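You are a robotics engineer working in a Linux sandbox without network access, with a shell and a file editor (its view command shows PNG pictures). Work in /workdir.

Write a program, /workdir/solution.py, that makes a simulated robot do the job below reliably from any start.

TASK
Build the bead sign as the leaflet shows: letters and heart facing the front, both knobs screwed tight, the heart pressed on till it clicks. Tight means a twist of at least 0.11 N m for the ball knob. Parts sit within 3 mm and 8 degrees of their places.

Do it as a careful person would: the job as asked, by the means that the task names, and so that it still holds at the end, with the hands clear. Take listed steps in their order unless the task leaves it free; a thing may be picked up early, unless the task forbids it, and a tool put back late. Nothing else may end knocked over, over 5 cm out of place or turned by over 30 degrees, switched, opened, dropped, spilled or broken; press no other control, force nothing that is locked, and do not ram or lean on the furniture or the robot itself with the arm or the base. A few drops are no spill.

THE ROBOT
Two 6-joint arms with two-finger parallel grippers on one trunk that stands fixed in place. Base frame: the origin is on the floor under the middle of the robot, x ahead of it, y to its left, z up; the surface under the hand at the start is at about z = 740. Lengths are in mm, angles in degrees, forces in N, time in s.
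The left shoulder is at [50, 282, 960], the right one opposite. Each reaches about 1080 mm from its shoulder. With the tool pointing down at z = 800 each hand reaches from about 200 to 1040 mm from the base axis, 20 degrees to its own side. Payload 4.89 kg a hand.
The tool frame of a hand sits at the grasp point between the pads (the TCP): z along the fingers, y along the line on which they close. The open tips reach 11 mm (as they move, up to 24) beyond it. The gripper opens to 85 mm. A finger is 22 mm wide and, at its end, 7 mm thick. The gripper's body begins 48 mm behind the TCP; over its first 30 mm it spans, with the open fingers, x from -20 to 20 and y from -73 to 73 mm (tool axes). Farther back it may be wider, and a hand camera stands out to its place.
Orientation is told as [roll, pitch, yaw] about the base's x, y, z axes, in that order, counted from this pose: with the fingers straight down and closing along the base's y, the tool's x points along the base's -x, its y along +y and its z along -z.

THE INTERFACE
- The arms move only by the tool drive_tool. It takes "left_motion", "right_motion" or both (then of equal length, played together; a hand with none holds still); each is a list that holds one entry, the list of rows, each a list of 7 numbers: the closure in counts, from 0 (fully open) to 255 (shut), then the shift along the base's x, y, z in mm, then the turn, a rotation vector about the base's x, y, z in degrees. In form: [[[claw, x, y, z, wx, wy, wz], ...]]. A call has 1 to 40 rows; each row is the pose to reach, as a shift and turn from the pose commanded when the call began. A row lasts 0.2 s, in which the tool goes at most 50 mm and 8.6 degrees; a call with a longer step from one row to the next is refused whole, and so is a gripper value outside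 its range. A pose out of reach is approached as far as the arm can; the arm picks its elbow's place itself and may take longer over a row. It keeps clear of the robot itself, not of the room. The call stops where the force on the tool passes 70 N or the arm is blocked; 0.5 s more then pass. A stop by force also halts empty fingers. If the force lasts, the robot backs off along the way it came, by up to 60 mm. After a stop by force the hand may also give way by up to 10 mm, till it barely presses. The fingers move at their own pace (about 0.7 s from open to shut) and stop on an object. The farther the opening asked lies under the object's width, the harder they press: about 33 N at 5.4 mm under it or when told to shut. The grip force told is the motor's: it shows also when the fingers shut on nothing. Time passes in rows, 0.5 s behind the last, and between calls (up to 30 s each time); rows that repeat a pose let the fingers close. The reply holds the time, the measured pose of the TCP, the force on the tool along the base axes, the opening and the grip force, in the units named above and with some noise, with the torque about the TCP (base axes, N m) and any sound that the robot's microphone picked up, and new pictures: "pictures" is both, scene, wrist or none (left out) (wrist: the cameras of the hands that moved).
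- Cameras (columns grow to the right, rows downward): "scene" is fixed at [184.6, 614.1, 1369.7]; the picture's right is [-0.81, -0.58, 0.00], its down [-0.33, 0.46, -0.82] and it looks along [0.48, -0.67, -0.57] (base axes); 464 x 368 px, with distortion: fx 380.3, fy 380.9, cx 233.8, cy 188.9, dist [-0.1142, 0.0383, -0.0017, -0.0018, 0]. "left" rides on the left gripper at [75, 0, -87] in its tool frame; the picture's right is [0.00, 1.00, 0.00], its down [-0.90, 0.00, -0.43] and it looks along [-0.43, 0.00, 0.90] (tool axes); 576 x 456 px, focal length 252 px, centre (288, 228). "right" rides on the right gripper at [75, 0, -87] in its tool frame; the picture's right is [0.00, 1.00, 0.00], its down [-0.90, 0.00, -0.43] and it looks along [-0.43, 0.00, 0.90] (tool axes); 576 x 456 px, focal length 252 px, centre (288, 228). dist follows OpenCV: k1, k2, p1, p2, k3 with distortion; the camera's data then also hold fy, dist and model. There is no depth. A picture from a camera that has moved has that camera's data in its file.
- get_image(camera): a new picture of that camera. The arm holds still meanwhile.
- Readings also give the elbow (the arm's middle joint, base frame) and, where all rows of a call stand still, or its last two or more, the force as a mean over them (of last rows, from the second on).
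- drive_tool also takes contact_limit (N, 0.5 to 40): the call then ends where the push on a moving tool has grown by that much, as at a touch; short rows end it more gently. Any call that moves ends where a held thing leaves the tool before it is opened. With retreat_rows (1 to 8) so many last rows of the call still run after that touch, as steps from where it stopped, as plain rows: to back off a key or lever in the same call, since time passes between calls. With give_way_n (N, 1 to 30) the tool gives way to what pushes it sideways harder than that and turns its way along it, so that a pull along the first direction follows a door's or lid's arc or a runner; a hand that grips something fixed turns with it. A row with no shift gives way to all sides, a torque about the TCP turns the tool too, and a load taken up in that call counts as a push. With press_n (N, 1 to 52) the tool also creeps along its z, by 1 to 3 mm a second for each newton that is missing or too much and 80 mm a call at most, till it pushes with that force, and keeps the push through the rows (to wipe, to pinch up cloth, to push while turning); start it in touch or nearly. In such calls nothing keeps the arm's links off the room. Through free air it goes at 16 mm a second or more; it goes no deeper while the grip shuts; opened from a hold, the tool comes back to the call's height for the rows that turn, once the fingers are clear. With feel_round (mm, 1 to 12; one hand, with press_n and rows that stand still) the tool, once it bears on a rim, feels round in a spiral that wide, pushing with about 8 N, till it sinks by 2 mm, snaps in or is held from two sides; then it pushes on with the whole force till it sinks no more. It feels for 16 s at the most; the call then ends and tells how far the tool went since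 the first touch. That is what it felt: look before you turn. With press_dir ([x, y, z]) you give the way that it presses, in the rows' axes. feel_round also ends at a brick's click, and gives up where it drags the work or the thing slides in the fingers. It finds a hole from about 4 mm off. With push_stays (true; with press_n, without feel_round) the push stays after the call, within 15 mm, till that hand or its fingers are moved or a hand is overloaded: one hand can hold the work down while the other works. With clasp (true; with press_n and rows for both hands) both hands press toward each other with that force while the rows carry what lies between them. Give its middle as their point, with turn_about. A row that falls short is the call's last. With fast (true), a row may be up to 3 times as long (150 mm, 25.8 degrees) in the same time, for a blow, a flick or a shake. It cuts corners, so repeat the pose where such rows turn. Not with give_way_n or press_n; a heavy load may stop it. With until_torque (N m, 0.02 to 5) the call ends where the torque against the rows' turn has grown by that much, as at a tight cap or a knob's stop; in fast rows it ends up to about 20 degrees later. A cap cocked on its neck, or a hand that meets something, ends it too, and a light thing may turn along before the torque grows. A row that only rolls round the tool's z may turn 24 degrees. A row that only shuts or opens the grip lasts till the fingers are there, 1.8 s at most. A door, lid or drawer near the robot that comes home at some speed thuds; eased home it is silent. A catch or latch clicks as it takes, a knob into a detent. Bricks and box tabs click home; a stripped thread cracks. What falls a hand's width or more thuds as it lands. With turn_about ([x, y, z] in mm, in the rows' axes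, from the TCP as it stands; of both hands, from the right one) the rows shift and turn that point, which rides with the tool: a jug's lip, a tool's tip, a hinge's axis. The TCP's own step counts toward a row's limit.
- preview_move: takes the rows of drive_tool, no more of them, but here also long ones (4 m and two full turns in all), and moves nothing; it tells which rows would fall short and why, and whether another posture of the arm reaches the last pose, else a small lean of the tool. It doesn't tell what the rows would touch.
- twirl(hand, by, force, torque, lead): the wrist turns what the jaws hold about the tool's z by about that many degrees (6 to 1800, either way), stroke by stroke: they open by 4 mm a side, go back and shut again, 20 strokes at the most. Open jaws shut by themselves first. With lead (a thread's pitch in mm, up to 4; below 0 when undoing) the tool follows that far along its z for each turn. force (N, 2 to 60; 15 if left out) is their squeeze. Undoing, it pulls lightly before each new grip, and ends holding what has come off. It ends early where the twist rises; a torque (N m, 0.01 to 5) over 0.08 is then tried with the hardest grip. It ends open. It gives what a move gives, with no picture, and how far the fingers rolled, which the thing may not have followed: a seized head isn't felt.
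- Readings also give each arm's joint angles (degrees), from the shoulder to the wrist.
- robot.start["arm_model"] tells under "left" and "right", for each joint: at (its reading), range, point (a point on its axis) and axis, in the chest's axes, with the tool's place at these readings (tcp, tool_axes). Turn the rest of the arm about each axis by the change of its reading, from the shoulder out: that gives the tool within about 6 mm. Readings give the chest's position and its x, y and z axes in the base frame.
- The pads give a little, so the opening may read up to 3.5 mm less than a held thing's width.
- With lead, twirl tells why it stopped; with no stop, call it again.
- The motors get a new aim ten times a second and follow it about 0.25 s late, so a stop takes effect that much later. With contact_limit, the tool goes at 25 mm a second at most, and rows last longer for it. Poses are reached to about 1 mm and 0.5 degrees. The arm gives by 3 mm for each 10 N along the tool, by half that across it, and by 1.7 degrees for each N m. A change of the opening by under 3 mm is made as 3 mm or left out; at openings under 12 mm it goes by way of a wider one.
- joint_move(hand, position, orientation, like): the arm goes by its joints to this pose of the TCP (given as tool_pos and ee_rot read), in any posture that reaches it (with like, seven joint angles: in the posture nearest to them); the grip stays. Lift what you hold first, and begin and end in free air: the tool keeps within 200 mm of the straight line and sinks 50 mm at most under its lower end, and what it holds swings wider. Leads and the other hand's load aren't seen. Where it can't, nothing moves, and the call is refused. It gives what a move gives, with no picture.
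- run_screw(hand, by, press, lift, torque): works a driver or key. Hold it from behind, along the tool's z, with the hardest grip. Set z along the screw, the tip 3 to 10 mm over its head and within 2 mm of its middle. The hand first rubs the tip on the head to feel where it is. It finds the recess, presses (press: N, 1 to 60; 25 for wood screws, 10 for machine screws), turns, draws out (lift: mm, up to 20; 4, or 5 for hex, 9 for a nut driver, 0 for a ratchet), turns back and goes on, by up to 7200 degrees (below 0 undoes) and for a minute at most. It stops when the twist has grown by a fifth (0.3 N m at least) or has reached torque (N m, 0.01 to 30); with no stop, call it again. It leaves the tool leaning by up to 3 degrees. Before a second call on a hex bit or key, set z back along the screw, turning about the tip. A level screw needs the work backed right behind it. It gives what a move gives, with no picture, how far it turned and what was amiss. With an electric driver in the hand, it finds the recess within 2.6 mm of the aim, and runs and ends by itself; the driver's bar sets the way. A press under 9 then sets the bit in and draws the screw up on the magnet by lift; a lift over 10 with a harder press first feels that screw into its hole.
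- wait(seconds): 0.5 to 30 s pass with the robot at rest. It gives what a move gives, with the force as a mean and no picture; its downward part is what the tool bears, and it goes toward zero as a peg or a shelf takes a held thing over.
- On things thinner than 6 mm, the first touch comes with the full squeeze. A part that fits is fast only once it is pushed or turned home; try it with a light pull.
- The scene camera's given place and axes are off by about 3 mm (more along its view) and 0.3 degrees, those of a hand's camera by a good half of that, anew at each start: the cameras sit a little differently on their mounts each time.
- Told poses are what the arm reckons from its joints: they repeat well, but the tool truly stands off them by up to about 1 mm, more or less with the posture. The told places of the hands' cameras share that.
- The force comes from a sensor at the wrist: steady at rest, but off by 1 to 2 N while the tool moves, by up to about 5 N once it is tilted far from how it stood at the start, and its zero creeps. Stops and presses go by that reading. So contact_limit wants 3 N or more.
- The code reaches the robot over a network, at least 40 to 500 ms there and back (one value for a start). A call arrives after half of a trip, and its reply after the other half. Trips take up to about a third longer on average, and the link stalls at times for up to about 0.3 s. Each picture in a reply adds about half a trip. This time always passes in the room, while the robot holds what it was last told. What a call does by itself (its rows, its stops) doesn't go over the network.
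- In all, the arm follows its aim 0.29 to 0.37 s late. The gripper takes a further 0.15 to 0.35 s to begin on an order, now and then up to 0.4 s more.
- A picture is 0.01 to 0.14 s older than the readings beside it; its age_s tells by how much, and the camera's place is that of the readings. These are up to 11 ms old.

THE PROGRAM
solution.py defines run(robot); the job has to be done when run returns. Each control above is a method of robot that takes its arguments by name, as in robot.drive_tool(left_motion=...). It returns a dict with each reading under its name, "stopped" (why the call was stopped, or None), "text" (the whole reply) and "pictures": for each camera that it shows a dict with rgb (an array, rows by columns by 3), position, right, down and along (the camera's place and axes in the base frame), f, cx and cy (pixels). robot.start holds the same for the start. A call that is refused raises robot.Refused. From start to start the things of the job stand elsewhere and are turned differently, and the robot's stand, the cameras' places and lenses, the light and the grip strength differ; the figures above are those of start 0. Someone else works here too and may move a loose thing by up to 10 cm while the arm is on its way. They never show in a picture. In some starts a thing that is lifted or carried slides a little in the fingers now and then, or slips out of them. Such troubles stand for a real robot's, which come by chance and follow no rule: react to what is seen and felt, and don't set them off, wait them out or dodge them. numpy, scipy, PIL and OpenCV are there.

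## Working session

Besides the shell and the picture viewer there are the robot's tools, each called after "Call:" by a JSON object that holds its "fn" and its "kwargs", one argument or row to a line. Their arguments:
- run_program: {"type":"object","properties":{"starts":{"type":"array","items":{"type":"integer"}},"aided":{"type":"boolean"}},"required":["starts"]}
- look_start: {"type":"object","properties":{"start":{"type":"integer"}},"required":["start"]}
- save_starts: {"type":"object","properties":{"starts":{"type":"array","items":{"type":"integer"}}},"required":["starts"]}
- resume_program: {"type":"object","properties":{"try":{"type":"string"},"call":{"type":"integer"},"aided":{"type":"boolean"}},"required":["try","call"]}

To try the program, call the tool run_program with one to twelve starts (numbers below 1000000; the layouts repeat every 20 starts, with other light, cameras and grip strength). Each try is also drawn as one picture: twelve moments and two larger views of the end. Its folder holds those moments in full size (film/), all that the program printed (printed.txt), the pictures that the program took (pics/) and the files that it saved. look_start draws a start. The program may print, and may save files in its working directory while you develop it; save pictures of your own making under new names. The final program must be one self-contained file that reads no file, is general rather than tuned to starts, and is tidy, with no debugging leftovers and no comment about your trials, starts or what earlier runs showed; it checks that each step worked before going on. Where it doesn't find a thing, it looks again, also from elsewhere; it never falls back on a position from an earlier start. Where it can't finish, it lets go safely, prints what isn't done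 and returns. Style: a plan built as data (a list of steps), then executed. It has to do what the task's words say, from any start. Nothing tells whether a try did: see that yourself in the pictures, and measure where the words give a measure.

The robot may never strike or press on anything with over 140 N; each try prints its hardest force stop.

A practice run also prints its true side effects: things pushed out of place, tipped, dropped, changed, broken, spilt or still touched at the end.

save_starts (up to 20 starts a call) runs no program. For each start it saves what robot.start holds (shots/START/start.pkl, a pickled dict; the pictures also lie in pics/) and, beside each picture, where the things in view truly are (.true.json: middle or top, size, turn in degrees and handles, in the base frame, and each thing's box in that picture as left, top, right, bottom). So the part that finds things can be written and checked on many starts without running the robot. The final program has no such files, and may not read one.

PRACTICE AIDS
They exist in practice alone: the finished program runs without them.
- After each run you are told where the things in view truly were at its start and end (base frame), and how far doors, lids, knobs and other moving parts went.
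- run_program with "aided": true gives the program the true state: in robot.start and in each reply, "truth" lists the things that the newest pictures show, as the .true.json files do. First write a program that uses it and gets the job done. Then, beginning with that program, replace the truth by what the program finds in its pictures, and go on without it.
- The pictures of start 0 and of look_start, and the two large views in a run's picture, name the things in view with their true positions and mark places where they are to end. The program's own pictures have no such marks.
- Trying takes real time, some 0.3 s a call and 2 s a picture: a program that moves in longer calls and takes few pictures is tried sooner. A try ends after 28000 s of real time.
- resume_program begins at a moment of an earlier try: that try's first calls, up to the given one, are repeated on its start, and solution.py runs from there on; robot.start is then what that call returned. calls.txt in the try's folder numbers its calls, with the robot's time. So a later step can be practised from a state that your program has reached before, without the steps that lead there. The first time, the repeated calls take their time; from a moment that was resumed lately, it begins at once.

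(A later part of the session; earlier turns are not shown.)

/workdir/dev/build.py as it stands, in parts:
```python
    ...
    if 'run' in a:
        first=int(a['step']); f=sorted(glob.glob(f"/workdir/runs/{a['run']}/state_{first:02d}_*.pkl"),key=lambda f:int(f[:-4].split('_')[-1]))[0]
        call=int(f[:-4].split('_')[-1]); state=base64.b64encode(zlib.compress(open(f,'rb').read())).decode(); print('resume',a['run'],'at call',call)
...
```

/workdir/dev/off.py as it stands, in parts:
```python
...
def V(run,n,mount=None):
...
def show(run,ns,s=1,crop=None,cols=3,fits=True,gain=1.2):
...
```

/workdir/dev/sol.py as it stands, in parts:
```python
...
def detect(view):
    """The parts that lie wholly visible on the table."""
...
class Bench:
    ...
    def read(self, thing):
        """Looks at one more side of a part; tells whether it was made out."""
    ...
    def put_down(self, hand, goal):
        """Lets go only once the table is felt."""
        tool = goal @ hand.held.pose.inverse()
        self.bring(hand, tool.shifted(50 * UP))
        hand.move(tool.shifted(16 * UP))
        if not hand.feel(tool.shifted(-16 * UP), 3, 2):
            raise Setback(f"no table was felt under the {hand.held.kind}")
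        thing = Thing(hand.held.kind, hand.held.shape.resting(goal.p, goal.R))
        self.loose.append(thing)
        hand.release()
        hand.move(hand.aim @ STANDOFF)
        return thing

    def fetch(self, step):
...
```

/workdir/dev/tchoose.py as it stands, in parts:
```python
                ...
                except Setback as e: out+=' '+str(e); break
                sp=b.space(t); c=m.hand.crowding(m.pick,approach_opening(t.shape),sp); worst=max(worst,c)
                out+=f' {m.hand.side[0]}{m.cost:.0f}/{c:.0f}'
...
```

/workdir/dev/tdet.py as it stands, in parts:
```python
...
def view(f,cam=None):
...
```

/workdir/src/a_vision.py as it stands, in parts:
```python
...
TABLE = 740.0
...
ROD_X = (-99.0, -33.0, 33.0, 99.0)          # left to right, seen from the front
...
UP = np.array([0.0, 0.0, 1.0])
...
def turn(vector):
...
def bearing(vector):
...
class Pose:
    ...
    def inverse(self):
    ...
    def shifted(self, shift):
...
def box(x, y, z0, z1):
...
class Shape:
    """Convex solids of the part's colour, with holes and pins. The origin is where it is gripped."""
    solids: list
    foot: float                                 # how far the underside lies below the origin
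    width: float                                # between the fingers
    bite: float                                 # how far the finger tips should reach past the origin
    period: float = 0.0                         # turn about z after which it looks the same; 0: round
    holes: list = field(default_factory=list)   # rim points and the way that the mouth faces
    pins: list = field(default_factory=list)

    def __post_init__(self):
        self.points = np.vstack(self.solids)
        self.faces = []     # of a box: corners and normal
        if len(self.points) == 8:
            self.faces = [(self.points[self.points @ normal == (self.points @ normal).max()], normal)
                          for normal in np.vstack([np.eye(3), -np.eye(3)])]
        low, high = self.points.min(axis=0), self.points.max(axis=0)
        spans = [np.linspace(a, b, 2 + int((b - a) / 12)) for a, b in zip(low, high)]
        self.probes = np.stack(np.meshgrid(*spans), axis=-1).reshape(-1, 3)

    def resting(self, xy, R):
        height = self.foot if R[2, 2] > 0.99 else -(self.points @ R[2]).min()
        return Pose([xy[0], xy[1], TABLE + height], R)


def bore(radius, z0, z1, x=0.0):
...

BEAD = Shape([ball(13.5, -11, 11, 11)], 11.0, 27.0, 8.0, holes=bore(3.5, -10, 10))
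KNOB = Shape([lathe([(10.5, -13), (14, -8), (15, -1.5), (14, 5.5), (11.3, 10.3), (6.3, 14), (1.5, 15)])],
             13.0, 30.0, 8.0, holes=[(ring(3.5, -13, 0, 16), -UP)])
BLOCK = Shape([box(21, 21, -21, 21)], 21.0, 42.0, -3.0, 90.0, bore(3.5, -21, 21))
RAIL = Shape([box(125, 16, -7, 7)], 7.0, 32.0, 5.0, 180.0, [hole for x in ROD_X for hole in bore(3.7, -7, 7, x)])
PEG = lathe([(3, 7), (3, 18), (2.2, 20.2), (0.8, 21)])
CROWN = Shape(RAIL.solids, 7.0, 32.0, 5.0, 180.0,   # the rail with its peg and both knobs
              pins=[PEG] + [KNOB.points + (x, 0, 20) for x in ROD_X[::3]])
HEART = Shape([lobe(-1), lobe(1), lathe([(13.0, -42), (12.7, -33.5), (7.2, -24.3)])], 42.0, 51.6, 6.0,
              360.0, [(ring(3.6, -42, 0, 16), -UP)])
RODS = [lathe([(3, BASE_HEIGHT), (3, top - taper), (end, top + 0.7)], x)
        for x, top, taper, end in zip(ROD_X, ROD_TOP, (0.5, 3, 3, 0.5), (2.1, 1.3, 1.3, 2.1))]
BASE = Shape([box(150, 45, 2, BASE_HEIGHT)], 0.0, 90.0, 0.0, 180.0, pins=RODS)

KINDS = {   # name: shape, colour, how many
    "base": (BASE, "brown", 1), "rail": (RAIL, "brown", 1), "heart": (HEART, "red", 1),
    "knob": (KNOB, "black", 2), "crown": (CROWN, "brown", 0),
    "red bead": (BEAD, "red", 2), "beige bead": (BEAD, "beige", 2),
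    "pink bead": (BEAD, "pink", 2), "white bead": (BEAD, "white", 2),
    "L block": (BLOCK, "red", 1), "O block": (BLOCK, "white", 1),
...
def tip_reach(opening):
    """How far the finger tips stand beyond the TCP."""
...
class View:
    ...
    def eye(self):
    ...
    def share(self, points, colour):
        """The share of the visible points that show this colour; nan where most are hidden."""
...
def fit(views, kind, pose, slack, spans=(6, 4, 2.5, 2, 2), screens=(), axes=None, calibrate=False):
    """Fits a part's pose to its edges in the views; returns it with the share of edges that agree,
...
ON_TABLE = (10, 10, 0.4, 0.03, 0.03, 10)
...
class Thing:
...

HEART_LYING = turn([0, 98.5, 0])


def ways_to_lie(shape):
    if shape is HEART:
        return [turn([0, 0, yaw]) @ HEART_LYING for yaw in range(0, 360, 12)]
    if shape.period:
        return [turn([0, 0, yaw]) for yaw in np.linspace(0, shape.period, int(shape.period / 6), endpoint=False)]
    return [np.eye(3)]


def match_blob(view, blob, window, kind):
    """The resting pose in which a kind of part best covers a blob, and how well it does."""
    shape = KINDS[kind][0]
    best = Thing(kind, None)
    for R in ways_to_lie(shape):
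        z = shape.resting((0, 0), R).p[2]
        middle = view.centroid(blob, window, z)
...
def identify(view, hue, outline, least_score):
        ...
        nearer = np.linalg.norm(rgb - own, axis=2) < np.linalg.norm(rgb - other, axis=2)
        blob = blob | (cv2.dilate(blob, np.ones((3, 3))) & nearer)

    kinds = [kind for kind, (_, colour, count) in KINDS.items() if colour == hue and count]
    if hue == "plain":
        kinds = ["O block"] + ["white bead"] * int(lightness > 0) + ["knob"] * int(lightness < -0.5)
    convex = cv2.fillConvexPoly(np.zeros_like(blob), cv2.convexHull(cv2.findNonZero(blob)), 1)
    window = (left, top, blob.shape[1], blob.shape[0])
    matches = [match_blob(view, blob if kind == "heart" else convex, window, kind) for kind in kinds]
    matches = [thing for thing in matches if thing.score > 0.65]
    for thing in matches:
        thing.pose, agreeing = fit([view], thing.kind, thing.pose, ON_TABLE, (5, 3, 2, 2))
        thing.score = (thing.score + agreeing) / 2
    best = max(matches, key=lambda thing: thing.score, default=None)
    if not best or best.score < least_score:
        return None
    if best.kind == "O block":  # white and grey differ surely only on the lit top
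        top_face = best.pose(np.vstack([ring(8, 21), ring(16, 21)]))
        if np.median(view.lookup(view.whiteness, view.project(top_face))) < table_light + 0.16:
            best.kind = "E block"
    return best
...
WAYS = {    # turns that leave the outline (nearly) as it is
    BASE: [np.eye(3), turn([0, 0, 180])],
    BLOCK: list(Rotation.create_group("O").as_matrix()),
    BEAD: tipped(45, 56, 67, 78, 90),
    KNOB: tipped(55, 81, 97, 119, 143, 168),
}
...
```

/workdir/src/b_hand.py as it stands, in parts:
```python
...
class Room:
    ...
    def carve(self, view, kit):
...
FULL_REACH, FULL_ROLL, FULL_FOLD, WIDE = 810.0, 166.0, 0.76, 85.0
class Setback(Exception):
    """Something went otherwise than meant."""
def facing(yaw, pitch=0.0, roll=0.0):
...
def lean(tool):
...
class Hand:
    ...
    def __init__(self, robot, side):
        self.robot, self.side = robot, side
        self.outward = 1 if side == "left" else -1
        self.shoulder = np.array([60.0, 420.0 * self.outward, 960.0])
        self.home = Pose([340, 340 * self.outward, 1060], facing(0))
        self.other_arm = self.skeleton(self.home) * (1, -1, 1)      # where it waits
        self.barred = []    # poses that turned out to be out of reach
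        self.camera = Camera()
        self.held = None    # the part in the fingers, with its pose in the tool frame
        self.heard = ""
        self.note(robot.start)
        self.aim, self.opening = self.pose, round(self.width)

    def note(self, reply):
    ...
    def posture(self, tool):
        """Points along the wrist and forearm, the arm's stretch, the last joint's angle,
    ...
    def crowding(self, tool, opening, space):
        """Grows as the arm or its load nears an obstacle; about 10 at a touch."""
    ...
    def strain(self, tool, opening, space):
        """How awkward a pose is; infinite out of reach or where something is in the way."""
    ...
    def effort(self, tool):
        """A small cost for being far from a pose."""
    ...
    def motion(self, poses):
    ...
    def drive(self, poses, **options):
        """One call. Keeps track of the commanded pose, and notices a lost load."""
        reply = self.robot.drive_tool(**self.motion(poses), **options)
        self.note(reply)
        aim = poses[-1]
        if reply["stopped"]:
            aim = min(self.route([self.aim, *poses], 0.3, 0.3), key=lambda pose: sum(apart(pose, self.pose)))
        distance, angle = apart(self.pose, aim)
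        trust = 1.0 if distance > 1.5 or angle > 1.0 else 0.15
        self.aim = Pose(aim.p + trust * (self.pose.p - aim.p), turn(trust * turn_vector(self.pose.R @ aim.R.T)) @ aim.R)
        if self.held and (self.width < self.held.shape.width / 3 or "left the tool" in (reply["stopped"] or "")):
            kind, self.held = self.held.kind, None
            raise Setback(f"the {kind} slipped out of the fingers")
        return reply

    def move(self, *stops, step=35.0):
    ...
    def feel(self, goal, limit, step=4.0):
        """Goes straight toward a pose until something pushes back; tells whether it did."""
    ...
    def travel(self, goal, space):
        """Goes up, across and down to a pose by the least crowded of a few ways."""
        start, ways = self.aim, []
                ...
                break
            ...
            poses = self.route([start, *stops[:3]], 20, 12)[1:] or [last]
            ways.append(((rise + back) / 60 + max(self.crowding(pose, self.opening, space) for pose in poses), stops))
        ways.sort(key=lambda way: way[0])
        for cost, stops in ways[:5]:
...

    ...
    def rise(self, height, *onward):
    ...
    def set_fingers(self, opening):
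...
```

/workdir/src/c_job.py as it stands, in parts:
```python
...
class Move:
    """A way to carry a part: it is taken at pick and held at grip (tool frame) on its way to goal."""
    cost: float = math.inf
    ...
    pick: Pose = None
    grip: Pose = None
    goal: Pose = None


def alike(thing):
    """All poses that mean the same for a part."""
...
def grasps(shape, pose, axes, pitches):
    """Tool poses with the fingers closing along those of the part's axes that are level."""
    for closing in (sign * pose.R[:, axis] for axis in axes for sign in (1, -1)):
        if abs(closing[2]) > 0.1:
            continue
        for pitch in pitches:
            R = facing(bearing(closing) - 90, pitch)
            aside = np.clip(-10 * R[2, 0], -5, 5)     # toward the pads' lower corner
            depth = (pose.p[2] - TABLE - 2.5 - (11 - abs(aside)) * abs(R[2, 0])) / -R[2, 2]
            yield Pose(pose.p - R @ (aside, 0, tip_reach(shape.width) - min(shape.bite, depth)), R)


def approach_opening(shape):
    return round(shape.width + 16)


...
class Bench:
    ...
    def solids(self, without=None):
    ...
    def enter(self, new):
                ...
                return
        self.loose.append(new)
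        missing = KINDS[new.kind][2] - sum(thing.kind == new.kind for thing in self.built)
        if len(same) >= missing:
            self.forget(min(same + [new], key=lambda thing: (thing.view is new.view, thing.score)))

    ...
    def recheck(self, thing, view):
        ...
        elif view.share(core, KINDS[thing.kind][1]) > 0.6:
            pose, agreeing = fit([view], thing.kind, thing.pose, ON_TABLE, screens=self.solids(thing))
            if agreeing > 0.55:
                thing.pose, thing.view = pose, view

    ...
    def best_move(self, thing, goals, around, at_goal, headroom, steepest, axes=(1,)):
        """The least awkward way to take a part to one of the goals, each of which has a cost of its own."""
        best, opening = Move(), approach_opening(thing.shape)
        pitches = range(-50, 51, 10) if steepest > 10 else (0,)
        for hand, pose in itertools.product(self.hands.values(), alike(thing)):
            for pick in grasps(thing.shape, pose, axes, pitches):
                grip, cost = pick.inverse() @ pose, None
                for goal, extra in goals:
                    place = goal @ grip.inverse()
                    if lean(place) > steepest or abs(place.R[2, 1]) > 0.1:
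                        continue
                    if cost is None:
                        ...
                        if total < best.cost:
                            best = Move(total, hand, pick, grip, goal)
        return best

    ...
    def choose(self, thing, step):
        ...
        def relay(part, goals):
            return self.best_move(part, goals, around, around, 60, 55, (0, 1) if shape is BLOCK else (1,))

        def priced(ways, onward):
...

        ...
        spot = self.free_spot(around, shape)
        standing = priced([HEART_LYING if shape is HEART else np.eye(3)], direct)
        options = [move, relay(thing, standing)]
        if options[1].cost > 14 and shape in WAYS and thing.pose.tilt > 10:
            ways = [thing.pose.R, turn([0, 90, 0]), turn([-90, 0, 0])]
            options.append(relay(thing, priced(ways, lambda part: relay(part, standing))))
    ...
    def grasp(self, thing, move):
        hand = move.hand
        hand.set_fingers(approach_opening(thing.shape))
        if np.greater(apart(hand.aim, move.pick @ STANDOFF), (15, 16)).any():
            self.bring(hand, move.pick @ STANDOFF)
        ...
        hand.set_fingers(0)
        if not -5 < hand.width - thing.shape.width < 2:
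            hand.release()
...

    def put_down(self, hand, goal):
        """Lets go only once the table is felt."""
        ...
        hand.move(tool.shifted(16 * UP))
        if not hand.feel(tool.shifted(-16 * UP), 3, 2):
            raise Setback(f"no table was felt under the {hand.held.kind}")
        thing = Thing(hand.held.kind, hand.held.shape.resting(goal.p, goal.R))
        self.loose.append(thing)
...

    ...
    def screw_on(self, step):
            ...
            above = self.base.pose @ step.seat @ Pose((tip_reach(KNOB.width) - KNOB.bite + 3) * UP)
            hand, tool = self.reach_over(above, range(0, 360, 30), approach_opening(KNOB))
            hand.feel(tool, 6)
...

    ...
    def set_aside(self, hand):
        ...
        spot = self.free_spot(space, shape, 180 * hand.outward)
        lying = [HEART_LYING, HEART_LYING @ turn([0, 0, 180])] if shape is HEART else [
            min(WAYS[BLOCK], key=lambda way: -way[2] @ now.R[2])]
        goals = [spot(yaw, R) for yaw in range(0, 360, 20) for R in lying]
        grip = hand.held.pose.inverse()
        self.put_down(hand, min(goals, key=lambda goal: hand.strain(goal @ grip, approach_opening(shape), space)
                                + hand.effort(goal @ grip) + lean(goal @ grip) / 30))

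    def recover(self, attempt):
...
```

View /workdir/v/a.png

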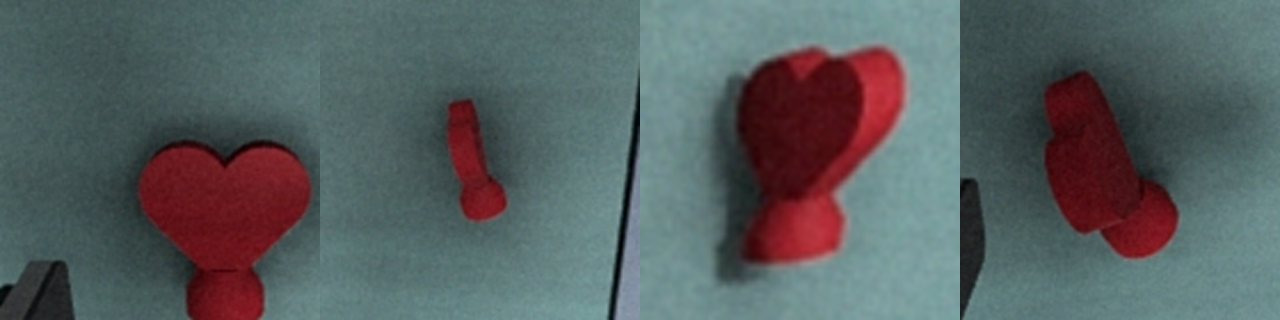

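```bash
cd /workdir; python3 - <<'E'
import glob,re
for f in sorted(glob.glob('runs/025_*/log.txt')+glob.glob('runs/020_*/log.txt')):
    L=open(f).read().split('\n')
    for i,l in enumerate(L):
        if 'slipped out' in l:
            a=[x for x in L[:i] if 'choose' in x][-1]; b=[x for x in L[i:] if 'choose' in x][:1]
            print(f[5:16], a[9:62],'->',b and b[0][9:66], L[i-1].split(' p[')[1][:20])
E
grep -B8 -A3 "missed the" runs/025_start21/log.txt | grep -v "fit\[id" | cut -c1-170; grep -B3 -A2 "fell short" runs/025_start21/log.txt | cut -c1-250; grep -B5 -A9 "not where it was" runs/025_start31/log.txt | grep -v "fit\[id"| cut -c1-170;  grep -B5 -A1 "sits askew" runs/025_start37/log.txt | cut -c1-170; awk '/sits askew/{f=1} f' runs/025_start37/log.txt | grep -E "sight_|line_up|TAP|==" | head -6 | cut -c1-170
```

```text
020_start1/ knob [ 850.3 -358.8  753. ] r[-0.   0.   0.9] cost 0. -> knob [ 732.4 -325.1  753. ] r[-0.   0.   5.5] cost 0.9 ri  780.  -263.6  940.4
025_start21 O block [505.3 103.8 761.4] r[ 0.  -0.  66.5] cost 0. -> O block [507.7 109.7 761.1] r[ 0.  -0.  75.5] cost 1.4 ri 514.5  94.7 958.9] r
025_start28 O block [538.2 140.1 760.8] r[ -0.   -0.  -82.3] cost -> O block [560.6 163.2 760.9] r[ -0.   -0.  -91.8] cost 1.3 538.4 140.  841.7] r
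025_start28 V block [648.6 239.3 761.2] r[  -0.     0.  -133.6] c -> V block [697.8 207.2 761. ] r[ -90.     0.  -148.8] cost  648.3 239.5 841.9] r
025_start28 heart [599.3 323.5 748.2] r[-180.    81.5    3. ] cos -> heart [571.8 312.9 748. ] r[180.   81.5 -10. ] cost 10.2  599.6 322.8 817.8] r
025_start31 knob [ 848.4 -320.8  752.9] r[0. 0. 0.] cost 0.3 righ -> knob [ 784.5 -250.4  753. ] r[ 0.  -0.   1.6] cost 0.6 ri  824.8 -291.1  940.1
025_start33 O block [644.  135.4 760.9] r[  0.    0.  107.1] cost -> O block [643.8 123.2 761. ] r[-0.  -0.  93.9] cost 1.3 le 641.6 106.6 958.5] r
  look red+ beige+ knob knob white white+ beige+ /15
  choose beige bead [ 708.6 -305.6  751.1] r[ 0. -0.  0.] cost 0.5 right pick [ 708.6 -305.6  766.7] r[0. 0. 0.] direct True
   #93 t176 drive r n2  p[ 708.7 -306.1  826.6] r[0.1 0.1 0. ] F[-0.3 -0.3 -0.1] Tz0.010 w42.8 
   #94 t180 drive r n15 {'contact_limit': 7} p[ 708.6 -305.5  765.9] r[0.1 0.1 0. ] F[ 0.6 -0.3  0.7] Tz0.020 w42.8 
   #95 t182 drive r n3  p[ 708.6 -305.5  766. ] r[0.1 0.1 0. ] F[ 0.5 -0.1  0.4] Tz0.010 w0.0 
   #96 t183 drive r n3  p[ 708.6 -305.5  766. ] r[0.1 0.1 0. ] F[0.4 0.2 0.2] Tz0.020 w11.9 
   #97 t185 drive r n3  p[ 708.4 -305.5  826. ] r[0.1 0.1 0. ] F[ 0.  -0.6 -0.3] Tz-0.010 w11.9 
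!! SETBACK the fingers missed the beige bead
   #98 t186 drive r n6  p[ 708.4 -305.9  980.2] r[0.1 0.1 0. ] F[ 0.  -0.4  0.3] Tz0.000 w11.9 
   #99 t189 drive r n3  p[ 708.5 -305.8  980.1] r[0.1 0.1 0. ] F[ 0.   0.  -0.5] Tz0.000 w84.7 
   #100 t190 drive r n2 {'pictures': 'wrist'} p[ 708.5 -305.9  980.1] r[0.1 0.1 0. ] F[ 0.1 -0.5 -0.2] Tz0.000 w84.7 
   #469 t1196 drive r n3  p[ 716.4 -177.3  947.8] r[  0.    0.2 -38.9] F[-0.3 -0.6 -0.3] Tz-0.010 w68.3 
   #471 t1201 drive r n21  p[702.4  68.1 947.1] r[ 0.2 24.4 78.4] F[-0.5  0.6  0. ] Tz0.050 w68.3 
   #472 t1202 drive r n18  p[700.   91.3 946.9] r[-0.4 26.4 89.6] F[-0.4  0.4  0.4] Tz0.020 w68.3 right hand out of reach, approached as far as the arm can: row 3 (row 3: joint 3 at its end (1 is at the shoulder); short by 14.0 mm and 6.0 degrees)
!! SETBACK the right arm fell short
   #473 t1204 drive r n3  p[681.1  75.9 980.1] r[-0.3 26.5 89.5] F[-0.6  0.9  0.2] Tz0.030 w68.3 
   #474 t1205 drive r n3  p[681.1  76.  980.2] r[-0.3 26.5 90. ] F[-0.8  0.7 -0.1] Tz0.040 w85.3 
   #175 t386 drive l n8  p[693.7  30.  958.2] r[  -0.1   -0.1 -112.9] F[ 0.8  0.3 -0.4] Tz-0.010 w42.0 
   #176 t388 drive l n2 {'pictures': 'wrist'} p[693.7  30.  958.3] r[  -0.1   -0.1 -112.9] F[ 0.7  0.6 -0.4] Tz-0.010 w42.0 
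   view 37
   fit[sight_load] O block v37 ag 1.00 d[-0.29, 0.07, 0.07] w[-0.09, -0.16, 0.12] -> [693.6  29.7 932.7] r[   0.    -0.2 -112.9]
   fit[sight_base] base v37 ag 0.35 d[1.01, 0.48, -0.18] w[-0.03, 0.06, 0.05] -> [687.7  14.7 739.8] r[  -0.     0.1 -112.8]
!! SETBACK the base is not where it was
   #177 t389 drive l n2  p[693.4  30.2 979.8] r[  -0.1   -0.1 -112.9] F[ 0.5  0.  -1.1] Tz-0.020 w42.0 
   #179 t394 drive l n21  p[ 688.5   17.9 1059.8] r[ -0.1   8.9 -11.8] F[ 0.3 -0.3 -0.4] Tz-0.010 w42.0 
   #180 t396 drive l n3  p[ 688.1   16.1 1060.3] r[-0.2 10.  -0.1] F[ 0.5  0.2 -0.2] Tz-0.010 w42.0 
   #181 t397 drive l n2 {'pictures': 'wrist'} p[ 688.1   16.1 1060.4] r[-0.2 10.  -0.2] F[ 0.3  0.  -0.2] Tz-0.020 w42.0 
   view 38
   #214 t486 drive l n21  p[495.6   2.7 958.5] r[ -0.1  -0.1 -45.5] F[-0.6 -0.5 -0.3] Tz0.010 w41.9 
   #215 t490 drive l n15  p[ 519.  -147.8  958.2] r[   0.1    0.  -127. ] F[-0.4 -0.2  0.1] Tz0.000 w41.9 
   #216 t491 drive l n2 {'pictures': 'wrist'} p[ 519.1 -147.8  958.3] r[   0.2    0.  -127. ] F[-0.4 -0.7  0. ] Tz0.000 w41.9 
   view 47
   fit[sight_load] E block v47 ag 0.44 d[0.11, 0.26, -0.54] w[-0.14, 0.99, 0.06] -> [ 519.5 -147.9  933.1] r[   0.4    1.  -127. ]
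!! SETBACK the E block sits askew in the fingers
   #217 t493 drive l n2  p[ 519.2 -147.7  979.9] r[   0.2    0.  -127. ] F[-0.2  0.1 -0.7] Tz-0.010 w41.9 
== step 11 thread (Seat(kind='E block', x=99.0, z=60.0, tip=147.0, yaw=0.0),) call 221 t501
   fit[sight_load] E block v49 ag 0.87 d[-0.88, 0.16, -0.02] w[-0.08, -0.17, 0.1] -> [ 518.9 -148.5  933.1] r[   0.1   -0.1 -127. ]
   fit[sight_base] base v49 ag 0.91 d[0.07, 0.18, -0.03] w[0.01, 0.02, -0.05] -> [590.  -54.5 740. ] r[   0.     0.  -127.1]
  line_up [ 530.3 -133.5  820.9] r[   0.     0.  -127.1] held [-0.9  0.2 25.7] r[-179.9    0.2 -179.9]
   TAP E block [ 529.9 -133.4] sunk 13.3
== step 12 thread (Seat(kind='pink bead', x=-99.0, z=102.0, tip=147.0, yaw=0.0),) call 231 t526
```

```bash
cd /workdir; cp -r src /tmp/src_025; mkdir -p dev/bak; cp -r src dev/bak/src_025; cat > dev/ed.py <<'E'
def sub(f,a,b,n=1):
    f={'a':'/workdir/src/a_vision.py','b':'/workdir/src/b_hand.py','c':'/workdir/src/c_job.py'}.get(f,f)
    s=open(f).read(); assert s.count(a)==n,(a,s.count(a)); open(f,'w').write(s.replace(a,b))
E
python3 - <<'E'
import sys; sys.path.insert(0,'dev')
from ed import sub
# ---- shapes: widths by axis
sub('a','''    width: float                                # between the fingers
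''','''    widths: dict                                # between the fingers, by the axis along which they close
''')
sub('a','''        self.points = np.vstack(self.solids)
''','''        self.points = np.vstack(self.solids)
        self.width = self.widths[1]     # of the grip with which it is mounted
''')
sub('a','11.0, 27.0, 8.0,','11.0, {1: 27.0}, 8.0,')
sub('a','13.0, 30.0, 8.0,','13.0, {1: 30.0}, 8.0,')
sub('a','21.0, 42.0, -3.0,','21.0, {0: 42.0, 1: 42.0}, -3.0,')
sub('a','''RAIL = Shape([box(125, 16, -7, 7)], 7.0, 32.0, 5.0, 180.0, [hole for x in ROD_X for hole in bore(3.7, -7, 7, x)])''',
'''RAIL = Shape([box(125, 16, -7, 7)], 7.0, {1: 32.0, 2: 14.0}, 12.0, 180.0,
             [hole for x in ROD_X for hole in bore(3.7, -7, 7, x)])''')
sub('a','CROWN = Shape(RAIL.solids, 7.0, 32.0, 5.0, 180.0,','CROWN = Shape(RAIL.solids, 7.0, RAIL.widths, 0.0, 180.0,')
sub('a',''', 42.0, 51.6, 6.0,
              360.0, [(''',''',
              42.0, {0: 12.0, 1: 51.6}, 6.0, 360.0, [(''')
sub('a','0.0, 90.0, 0.0, 180.0, pins=RODS','0.0, {1: 90.0}, 0.0, 180.0, pins=RODS')
# ---- stances
sub('a','''HEART_LYING = turn([0, 98.5, 0])


def ways_to_lie(shape):
    if shape is HEART:
        return [turn([0, 0, yaw]) @ HEART_LYING for yaw in range(0, 360, 12)]
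    if shape.period:
        return [turn([0, 0, yaw]) for yaw in np.linspace(0, shape.period, int(shape.period / 6), endpoint=False)]
    return [np.eye(3)]


def match_blob(view, blob, window, kind):
    """The resting pose in which a kind of part best covers a blob, and how well it does."""
    shape = KINDS[kind][0]
    best = Thing(kind, None)
    for R in ways_to_lie(shape):
''','''UPRIGHT, HEART_LYING = np.eye(3), turn([0, 98.5, 0])
STANCES = {     # how a part may come to rest with another outline; the usual way first
    HEART: [HEART_LYING, turn([72.2, 0, 0]), UPRIGHT, turn([180, 0, 0])],
    RAIL: [UPRIGHT, turn([90, 0, 0]), turn([137.4, 0, 0])],
}


def oddness(view, thing):
    """Counts against an unusual stance, and against a rail whose peg doesn't show."""
    if abs(thing.pose.R[2, 2] - STANCES.get(thing.shape, [thing.pose.R])[0][2, 2]) < 0.05:
        return 0.0
    return 0.04 + 0.06 * (thing.shape is RAIL and view.share(thing.pose(PEG), "table") > 0.5)


def match_blob(view, blob, window, kind, stance):
    """The pose in which a kind of part, in one stance, best covers a blob, and how well it does."""
    shape = KINDS[kind][0]
    best = Thing(kind, None)
    for yaw in np.arange(0, 360 if shape in STANCES else max(shape.period, 1), 12 if shape is HEART else 6):
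        R = turn([0, 0, yaw]) @ stance
''')
sub('a','''    matches = [match_blob(view, blob if kind == "heart" else convex, window, kind) for kind in kinds]
''','''    matches = [match_blob(view, blob if kind in ("heart", "rail") else convex, window, kind, stance)
               for kind in kinds for stance in STANCES.get(KINDS[kind][0], [UPRIGHT])]
''')
sub('a','thing.score = (thing.score + agreeing) / 2','thing.score = (thing.score + agreeing) / 2 - oddness(view, thing)')
# ---- hand
sub('b','''        self.held = None    # the part in the fingers, with its pose in the tool frame
''','''        self.held = None    # the part in the fingers, with its pose in the tool frame
''')
sub('b','''        reply = self.robot.drive_tool(**self.motion(poses), **options)
        self.note(reply)
''','''        reply, width = self.robot.drive_tool(**self.motion(poses), **options), self.width
        self.note(reply)
''')
sub('b','self.width < self.held.shape.width / 3 or','self.width < width / 3 or')
sub('b','''            ways.append(((rise + back) / 60 + max(self.crowding(pose, self.opening, space) for pose in poses), stops))
''','''            worst = max(self.crowding(pose, self.opening, space) + 3 * (self.posture(pose)[1] > FULL_REACH)
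                        for pose in poses)
            ways.append(((rise + back) / 60 + worst, stops))
''')
# ---- job
sub('c','''    """A way to carry a part: it is taken at pick and held at grip (tool frame) on its way to goal."""''',
'''    """A way to carry a part: it is taken at pick and held at grip (tool frame) on its way to goal."""''')
sub('c','''    grip: Pose = None
    goal: Pose = None
''','''    grip: Pose = None
    goal: Pose = None
    width: float = 0.0
''')
sub('c','''    """Tool poses with the fingers closing along those of the part's axes that are level."""
    for closing in (sign * pose.R[:, axis] for axis in axes for sign in (1, -1)):
        if abs(closing[2]) > 0.1:
            continue
        for pitch in pitches:
            R = facing(bearing(closing) - 90, pitch)
            aside = np.clip(-10 * R[2, 0], -5, 5)     # toward the pads' lower corner
            depth = (pose.p[2] - TABLE - 2.5 - (11 - abs(aside)) * abs(R[2, 0])) / -R[2, 2]
            yield Pose(pose.p - R @ (aside, 0, tip_reach(shape.width) - min(shape.bite, depth)), R)


def approach_opening(shape):
    return round(shape.width + 16)
''','''    """Tool poses and widths, with the fingers closing along those of the part's axes that are level."""
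    past_peg = 22 if shape is RAIL and pose.tilt > 10 else 0
    for axis, sign, pitch in itertools.product(axes, (1, -1), pitches):
        closing, width = sign * pose.R[:, axis], shape.widths[axis]
        if abs(closing[2]) < (0.7 if past_peg else 0.1):
            R = facing(bearing(closing) - 90, pitch)
            aside = np.clip(-10 * R[2, 0], -5, 5)     # toward the pads' lower corner
            depth = (pose.p[2] - TABLE - 2.5 - (11 - abs(aside)) * abs(R[2, 0])) / -R[2, 2]
            yield Pose(pose.p - R @ (aside + past_peg, 0, tip_reach(width) - min(shape.bite, depth)), R), width


def approach_opening(width):
    return round(width + 16)
''')
sub('c','''        self.loose.append(new)
        missing =''','''        self.loose.append(new)
        self.room.carve(new.view, new.solids())
        missing =''')
sub('c','''            pose, agreeing = fit([view], thing.kind, thing.pose, ON_TABLE, screens=self.solids(thing))
            if agreeing > 0.55:
''','''            guesses = [thing.pose]
            if thing.shape is RAIL:
                guesses = [RAIL.resting(thing.pose.p, turn([0, 0, thing.pose.yaw + spin]) @ stance)
                           for stance in STANCES[RAIL] for spin in (0, 180)]
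            fits = [fit([view], thing.kind, guess, ON_TABLE, screens=self.solids(thing)) for guess in guesses]
            pose, agreeing = max(fits, key=lambda fitted: fitted[1] - 2 * oddness(view, Thing(thing.kind, fitted[0])))
            if agreeing > 0.55:
''')
sub('c','''        best, opening = Move(), approach_opening(thing.shape)
        pitches = range(-50, 51, 10) if steepest > 10 else (0,)
        for hand, pose in itertools.product(self.hands.values(), alike(thing)):
            for pick in grasps(thing.shape, pose, axes, pitches):
                grip, cost = pick.inverse() @ pose, None
                for goal, extra in goals:
                    place = goal @ grip.inverse()
                    if lean(place) > steepest or abs(place.R[2, 1]) > 0.1:
''','''        best, rail = Move(), thing.shape is RAIL
        pitches = range(-50, 51, 10) if steepest > 10 and not rail else (0,)
        for hand, pose in itertools.product(self.hands.values(), alike(thing)):
            for pick, width in grasps(thing.shape, pose, axes, pitches):
                grip, opening, cost = pick.inverse() @ pose, approach_opening(width), None
                for goal, extra in goals:
                    place = goal @ grip.inverse()
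                    if lean(place) > steepest or abs(place.R[2, 1]) > 0.1 and not rail:
''')
sub('c','best = Move(total, hand, pick, grip, goal)','best = Move(total, hand, pick, grip, goal, width)')
sub('c','60, 55, (0, 1) if shape is BLOCK else (1,))','60, 55, shape.widths)')
sub('c','''        standing = priced([HEART_LYING if shape is HEART else np.eye(3)], direct)
        options = [move, relay(thing, standing)]
        if options[1].cost > 14 and shape in WAYS and thing.pose.tilt > 10:
''','''        standing = priced([UPRIGHT] + [HEART_LYING] * (shape is HEART), direct)
        options = [move, relay(thing, standing)]
        if shape is RAIL and thing.pose.tilt > 10:      # it is rolled part of the way, and falls the rest
            rolled = turn([thing.pose.tilt - 45, 0, 0])
            options.append(relay(thing, [(spot(yaw, rolled).shifted(12 * UP), 0) for yaw in range(0, 360, 30)]))
        if options[1].cost > 14 and shape in WAYS and thing.pose.tilt > 10:
''')
sub('c','''        hand.set_fingers(approach_opening(thing.shape))
        if np.greater''','''        hand.set_fingers(approach_opening(move.width))
        if np.greater''')
sub('c','hand.width - thing.shape.width < 2','hand.width - move.width < 2')
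sub('c','''        if not hand.feel(tool.shifted(-16 * UP), 3, 2):
            raise Setback(f"no table was felt under the {hand.held.kind}")
''','''        if not hand.feel(tool.shifted(-22 * UP), 3, 2):
            raise Setback(f"no table was felt under the {hand.held.kind}")
        if abs(tool.R[2, 1]) > 0.2:     # the lower finger needs room to open
            hand.rise(6)
''')
sub('c','hand.set_fingers(approach_opening(thing.shape))','hand.set_fingers(approach_opening(move.width))')
sub('c','approach_opening(KNOB)','approach_opening(KNOB.width)',2)
sub('c','''        lying = [HEART_LYING, HEART_LYING @ turn([0, 0, 180])] if shape is HEART else [
            min(WAYS[BLOCK], key=lambda way: -way[2] @ now.R[2])]
        goals = [spot(yaw, R) for yaw in range(0, 360, 20) for R in lying]
        grip = hand.held.pose.inverse()
        self.put_down(hand, min(goals, key=lambda goal: hand.strain(goal @ grip, approach_opening(shape), space)
                                + hand.effort(goal @ grip) + lean(goal @ grip) / 30))
''','''        ways = [max(WAYS[BLOCK], key=lambda way: way[2] @ now.R[2])]
        if shape in STANCES:
            ways = [stance @ turn([0, 0, spin]) for stance in STANCES[shape][:3] for spin in (0, 180)]

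        def cost(goal):
            tool = goal @ hand.held.pose.inverse()
            return hand.strain(tool, approach_opening(hand.width), space) + hand.effort(tool) + lean(tool) / 30

        self.put_down(hand, min((spot(yaw, R) for yaw in range(0, 360, 20) for R in ways), key=cost))
''')
E
python3 dev/build.py; cat dev/tdet2.py; sed -i 's/approach_opening(t.shape)/approach_opening(m.width)/' dev/tchoose.py
```

```text
ok 1806
import sys,time; sys.path.insert(0,'/workdir/dev')
from off import *
NM={'sign base':'base','top rail':'rail','ball knob':'knob','red letter block':'L block','white letter block':'O block','pink letter block':'V block','grey letter block':'E block','heart topper':'heart'}
S={}; t0=time.time(); bad=[]; miss=[]
for run in sorted(sum([glob.glob(f'/workdir/runs/{a}*') for a in sys.argv[2:]],[])):
    r=run.split('/')[-1]
    for f in sorted(glob.glob(run+'/v*.pkl'))[:int(sys.argv[1])]:
        n=int(f[-7:-4]); v=V(r,n); D=detect(v); T=[(NM.get(x['name'],x['name'].replace(' sign','')),x) for x in v.truth]
        for t in D:
            if t.kind not in('heart','base') and not [x for k,x in T if k==t.kind and np.linalg.norm(x['centre'][:2]-t.pose.p[:2])<12]: bad.append(f'{r[1:3]}.{r[9:]}/{n} {t.kind} {t.score:.2f} {t.pose.p[:2].round()}')
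        for k,x in T:
            if k in KINDS and k!='base' and x['centre'][2]<765 and np.linalg.norm(x['centre']-v.eye.p)<260 and v.in_sight(x['centre']+box(24,24,-14,24)).all():
                ok=any(t.kind==k and np.linalg.norm(x['centre'][:2]-t.pose.p[:2])<20 for t in D); S.setdefault(k,[]).append(ok)
                if not ok and k!='rail': miss.append(f'{r[1:3]}.{r[9:]}/{n}{k[:2]}')
print(len(bad),bad[:20]); print(miss[:30]); print({k:f'{sum(x)}/{len(x)}' for k,x in S.items()},round(time.time()-t0))
```

```bash
cd /workdir; python3 - <<'E'
import sys; sys.path.insert(0,'dev')
from ed import sub
sub('c','''        if abs(tool.R[2, 1]) > 0.2:     # the lower finger needs room to open
            hand.rise(6)
        thing = Thing(hand.held.kind, hand.held.shape.resting(goal.p, goal.R))
        self.loose.append(thing)
''','''        thing = Thing(hand.held.kind, hand.held.shape.resting(goal.p, goal.R))
        if abs(tool.R[2, 1]) < 0.2:
            self.loose.append(thing)
        else:   # the lower finger needs room to open, and the part has yet to settle
            hand.rise(6)
''')
E
python3 dev/build.py; cat > dev/tst.py <<'E'
"""stances found in saved views: tst.py RUNGLOB [first last]"""
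import sys,time; sys.path.insert(0,'/workdir/dev')
from off import *
from multiprocessing import Pool
cv2.setNumThreads(1)
lo,hi=(int(sys.argv[2]),int(sys.argv[3])) if len(sys.argv)>2 else (0,999)
def one(f):
    r=f.split('/')[-2]; n=int(f[-7:-4]); v=V(r,n); t0=time.process_time(); D=detect(v)
    return r,n,time.process_time()-t0,[(t.kind,round(t.score,2),t.pose.p[:2].round().tolist(),round(t.pose.tilt),round(bearing(t.pose.R[:,2])) if t.pose.tilt>5 else round(t.pose.yaw)) for t in D if t.shape in STANCES]
F=[f for f in sorted(glob.glob(f'/workdir/runs/{sys.argv[1]}/v*.pkl')) if lo<=int(f[-7:-4])<=hi]
with Pool(4) as p: R=p.map(one,F)
S={}
for r,n,t,D in R:
    for d in D:
        S.setdefault((r,d[0],d[3]),[]).append(d[1])
        if len(sys.argv)>2 or d[3] not in (0,98,99) or d[0]=='heart' and d[3]==0: print(r,n,d)
print({k:(len(v),min(v)) for k,v in S.items()} if len(sys.argv)==2 else '', 'max time',max(t for _,_,t,_ in R))
E
nproc; export OMP_NUM_THREADS=1 OPENBLAS_NUM_THREADS=1; python3 dev/tst.py 025_start28 83 100; python3 dev/tst.py 024_start18 79 89
```

```text
ok 1807
2
025_start28 83 ('heart', np.float64(0.96), [599.0, 324.0], 99, -177)
025_start28 84 ('heart', np.float64(0.84), [576.0, 297.0], 72, -165)
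025_start28 85 ('heart', np.float64(0.91), [575.0, 297.0], 72, -165)
025_start28 86 ('heart', np.float64(0.9), [576.0, 297.0], 72, -165)
025_start28 90 ('heart', np.float64(0.92), [574.0, 297.0], 72, -166)
025_start28 91 ('heart', np.float64(0.92), [576.0, 297.0], 72, -166)
025_start28 95 ('heart', np.float64(0.93), [574.0, 297.0], 72, -165)
025_start28 96 ('heart', np.float64(0.92), [576.0, 297.0], 72, -166)
025_start28 100 ('heart', np.float64(0.92), [575.0, 297.0], 72, -165)
 max time 0.888059393
024_start18 79 ('rail', np.float64(0.86), [707.0, 239.0], 137, -172)
024_start18 79 ('heart', np.float64(0.96), [566.0, 248.0], 98, 46)
024_start18 80 ('heart', np.float64(0.87), [566.0, 249.0], 99, 46)
024_start18 81 ('heart', np.float64(0.97), [566.0, 248.0], 99, 46)
024_start18 84 ('heart', np.float64(0.97), [567.0, 249.0], 99, 46)
024_start18 85 ('heart', np.float64(0.9), [567.0, 248.0], 99, 46)
024_start18 86 ('heart', np.float64(0.94), [566.0, 249.0], 98, 47)
024_start18 87 ('rail', np.float64(0.81), [707.0, 239.0], 137, -172)
024_start18 87 ('heart', np.float64(0.95), [566.0, 248.0], 98, 46)
024_start18 88 ('heart', np.float64(0.98), [566.0, 248.0], 99, 46)
 max time 0.9154065389999999
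```

```bash
cd /workdir; export OMP_NUM_THREADS=1 OPENBLAS_NUM_THREADS=1; sed -i 's/round(t.score,2)/round(float(t.score),2)/; s/Pool(4)/Pool(2)/' dev/tst.py; sed -i "s/key=lambda f:int(f\[:-4\].split('_')\[-1\]))\[0\]/key=lambda f:int(f[:-4].split('_')[-1]))[int(a.get('nth',0))]/" dev/build.py; python3 dev/build.py run=025_start28 step=19 nth=1; timeout 560 python3 dev/tst.py "025_start[23][1379]" | cut -c1-900
```

```text
resume 025_start28 at call 474
ok 1807
025_start21 14 ('rail', 0.68, [526.0, -124.0], 137, 160)
{('025_start21', 'rail', 0): (16, 0.66), ('025_start21', 'heart', 98): (11, 0.8), ('025_start21', 'heart', 99): (4, 0.92), ('025_start21', 'rail', 137): (1, 0.68), ('025_start29', 'rail', 0): (19, 0.85), ('025_start29', 'heart', 99): (3, 0.86), ('025_start29', 'heart', 98): (8, 0.88), ('025_start31', 'rail', 0): (12, 0.9), ('025_start31', 'heart', 99): (12, 0.85), ('025_start33', 'rail', 0): (19, 0.92), ('025_start33', 'heart', 98): (11, 0.87), ('025_start33', 'heart', 99): (22, 0.77), ('025_start37', 'rail', 0): (9, 0.8), ('025_start37', 'heart', 99): (27, 0.79), ('025_start37', 'heart', 98): (6, 0.87), ('025_start39', 'rail', 0): (21, 0.77), ('025_start39', 'heart', 98): (12, 0.86), ('025_start39', 'heart', 99): (1, 0.93)} max time 1.4050418619999974
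```

Call:
{"fn": "resume_program", "kwargs": {
  "try": "runs/025_start28",
  "call": 474,
  "aided": false
}}

```text
start 28: the program ran to its end; ended at 1478 s after 59 calls; force stops 0; side effects: none; picture: runs/026_start28/film.png
truly, at the start (base frame, mm): sign base middle [779.0, -13.0, 814.0], turned 90.0 degrees; red sign bead middle [621.0, -285.0, 751.0], turned -73.0 degrees; beige sign bead middle [579.0, -384.0, 751.0], turned -6.0 degrees; beige sign bead middle [775.0, -280.0, 751.0], turned 50.0 degrees; red sign bead middle [691.0, -377.0, 751.0], turned -70.0 degrees; pink sign bead middle [687.0, -439.0, 751.0], turned -87.0 degrees; white sign bead middle [592.0, -212.0, 751.0], turned -91.0 degrees; white sign bead middle [719.0, -293.0, 751.0], turned -99.0 degrees; pink sign bead middle [632.0, -357.0, 751.0], turned 130.0 degrees; red letter block middle [583.0, -149.0, 761.0], turned -55.0 degrees; white letter block middle [539.0, 139.0, 761.0], turned -83.0 degrees; pink letter block middle [648.0, 239.0, 761.0], turned -134.0 degrees; grey letter block middle [547.0, 227.0, 761.0], turned -145.0 degrees; top rail middle [653.0, 32.0, 754.0], turned -114.0 degrees; ball knob middle [839.0, -245.0, 754.0], turned -94.0 degrees; ball knob middle [804.0, -420.0, 754.0], turned -107.0 degrees
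truly, at the end (base frame, mm): sign base middle [779.0, -13.0, 814.0], turned 90.0 degrees; pink sign bead middle [779.0, 85.0, 854.0], turned 18.0 degrees; white sign bead middle [779.0, 19.0, 853.0], turned -10.0 degrees; red letter block middle [779.0, -112.0, 821.0], turned 90.0 degrees; white letter block middle [779.0, -46.0, 821.0], turned 90.0 degrees; pink letter block middle [779.0, 20.0, 821.0], turned 90.0 degrees; grey letter block middle [779.0, 86.0, 821.0], turned 90.0 degrees; top rail middle [779.0, -13.0, 879.0], turned -90.0 degrees; ball knob middle [779.0, -112.0, 893.0], turned 4.0 degrees; ball knob middle [779.0, 86.0, 893.0], turned -41.0 degrees; heart topper middle [779.0, -13.0, 907.0], turned -90.0 degrees; red silk rose middle [561.0, 485.0, 760.0], turned 145.0 degrees; pink silk rose middle [641.0, 485.0, 760.0], turned -27.0 degrees
Setback: the heart slipped out of the fingers
The sign is built.
calls 533 clock 1477.4 cpu 9 taps 1
```

```bash
cd /workdir; grep -E "choose|!!|sight_|line_up|TAP|heard|==|is_on|contact" runs/026_start28/log.txt | cut -c1-190
```

```text
== step 19 set_on (Seat(kind='heart', x=0, z=139.0, tip=153.0, yaw=90),) call 474 t0
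  choose heart [571.8 312.9 748. ] r[180.   81.5 -10. ] cost 10.2 left pick [571.8 312.9 763.2] r[  0.   0. -10.] direct False
  choose heart [576.3 296.8 765.2] r[ 72.2  -0.  -75.5] cost 7.2 left pick [573.4 296.  783.5] r[  0.  -20.   14.5] direct False
  choose heart [575.8 296.9 765.3] r[ 72.2  -0.  -75.5] cost 7.0 left pick [572.9 296.2 783.6] r[  0.  -20.   14.5] direct False
   #484 t1369 drive l n16 {'contact_limit': 7} p[573.1 296.2 783.8] r[  0.  -20.1  14.4] F[ 2.4  0.1 -1.3] Tz0.040 w28.3 
!! SETBACK the heart slipped out of the fingers
== step 19 set_on (Seat(kind='heart', x=0, z=139.0, tip=153.0, yaw=90),) call 494 t1390
  choose heart [579.4   5.8 765.2] r[72.2  0.  16.5] cost 7.9 left pick [580.2   3.  783.4] r[  0.   20.  -73.5] direct False
  choose heart [579.4   5.6 765.2] r[72.2 -0.  16.5] cost 7.2 left pick [580.2   2.7 783.4] r[  0.   20.  -73.5] direct False
   #500 t1407 drive l n16 {'contact_limit': 7} p[580.5   2.3 783.2] r[ -0.1  19.9 -73.5] F[0.1 0.1 2.4] Tz0.030 w28.1 
   #506 t1421 drive l n19 {'contact_limit': 3} p[554.    9.3 790.9] r[ -0.2 -52.2   0.3] F[ 5.8 -1.2 -1.7] Tz0.150 w12.0 stopped in row 13 (left hand): the force on the tool changed by as mu
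  choose heart [570.   9. 782.] r[ 0.  0. 90.] cost 1.1 left pick [570.    9.  796.7] r[  0.   0. -90.] direct True
  choose heart [569.8   8.8 782.1] r[ 0.   0.  89.7] cost 0.7 left pick [569.8   8.8 796.7] r[  0.    0.  -90.3] direct True
   #514 t1439 drive l n16 {'contact_limit': 7} p[569.8   8.6 796.8] r[  0.    0.1 -90.6] F[0.9 1.  0.3] Tz0.030 w68.1 
   fit[sight_load] heart v7 ag 0.98 d[-0.09, -0.0, 0.03] w[0.21, 0.31, -0.12] -> [779.1 -12.5 954.2] r[   0.2   -0.2 -179.8]
   fit[sight_crown] crown v7 ag 0.82 d[-0.1, 0.26, 0.28] w[-0.0, -0.03, -0.01] -> [779.1 -12.5 872.3] r[-0.   0.  90.1]
  line_up [779.1 -12.5 921.3] r[   0.     0.  -179.9] held [-0.1 -0.  15. ] r[-179.8    0.3   -0.1]
   #521 t1453 drive l n10 {'contact_limit': 4} p[778.8 -12.7 940. ] r[ 0.2 -0.5  0.1] F[ 0.1  0.5 -0.2] Tz0.020 w51.5 
   TAP heart [779.  -12.6] sunk 10.2
   #522 t1456 drive l n8 {'contact_limit': 6} p[778.8 -12.8 936.8] r[ 0.2 -0.5  0.1] F[0.3 0.9 3.8] Tz0.000 w51.5 
   fit[is_on] heart v8 ag 1.00 d[-0.42, 0.24, 1.25] w[0.02, -0.13, 0.35] -> [778.8 -12.6 922.2] r[  -0.     0.1 -179.6]
== step 20 press_home (Seat(kind='heart', x=0, z=139.0, tip=153.0, yaw=90),) call 525 t1460
   #530 t1469 drive l n9 {'contact_limit': 3} p[778.9 -12.8 960.1] r[0.1 0.1 0.1] F[0.5 1.1 1. ] Tz0.020 w17.2 stopped in row 9 (left hand): the force on the tool changed by as much as was a
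   #531 t1471 drive l n5 {'press_n': 15} p[779.  -12.7 958.7] r[ 0.2 -0.1  0.1] F[-1.5  1.6 14.3] Tz0.020 w17.2 heard: snap
== step 21 clear_hands () call 532 t1472
```

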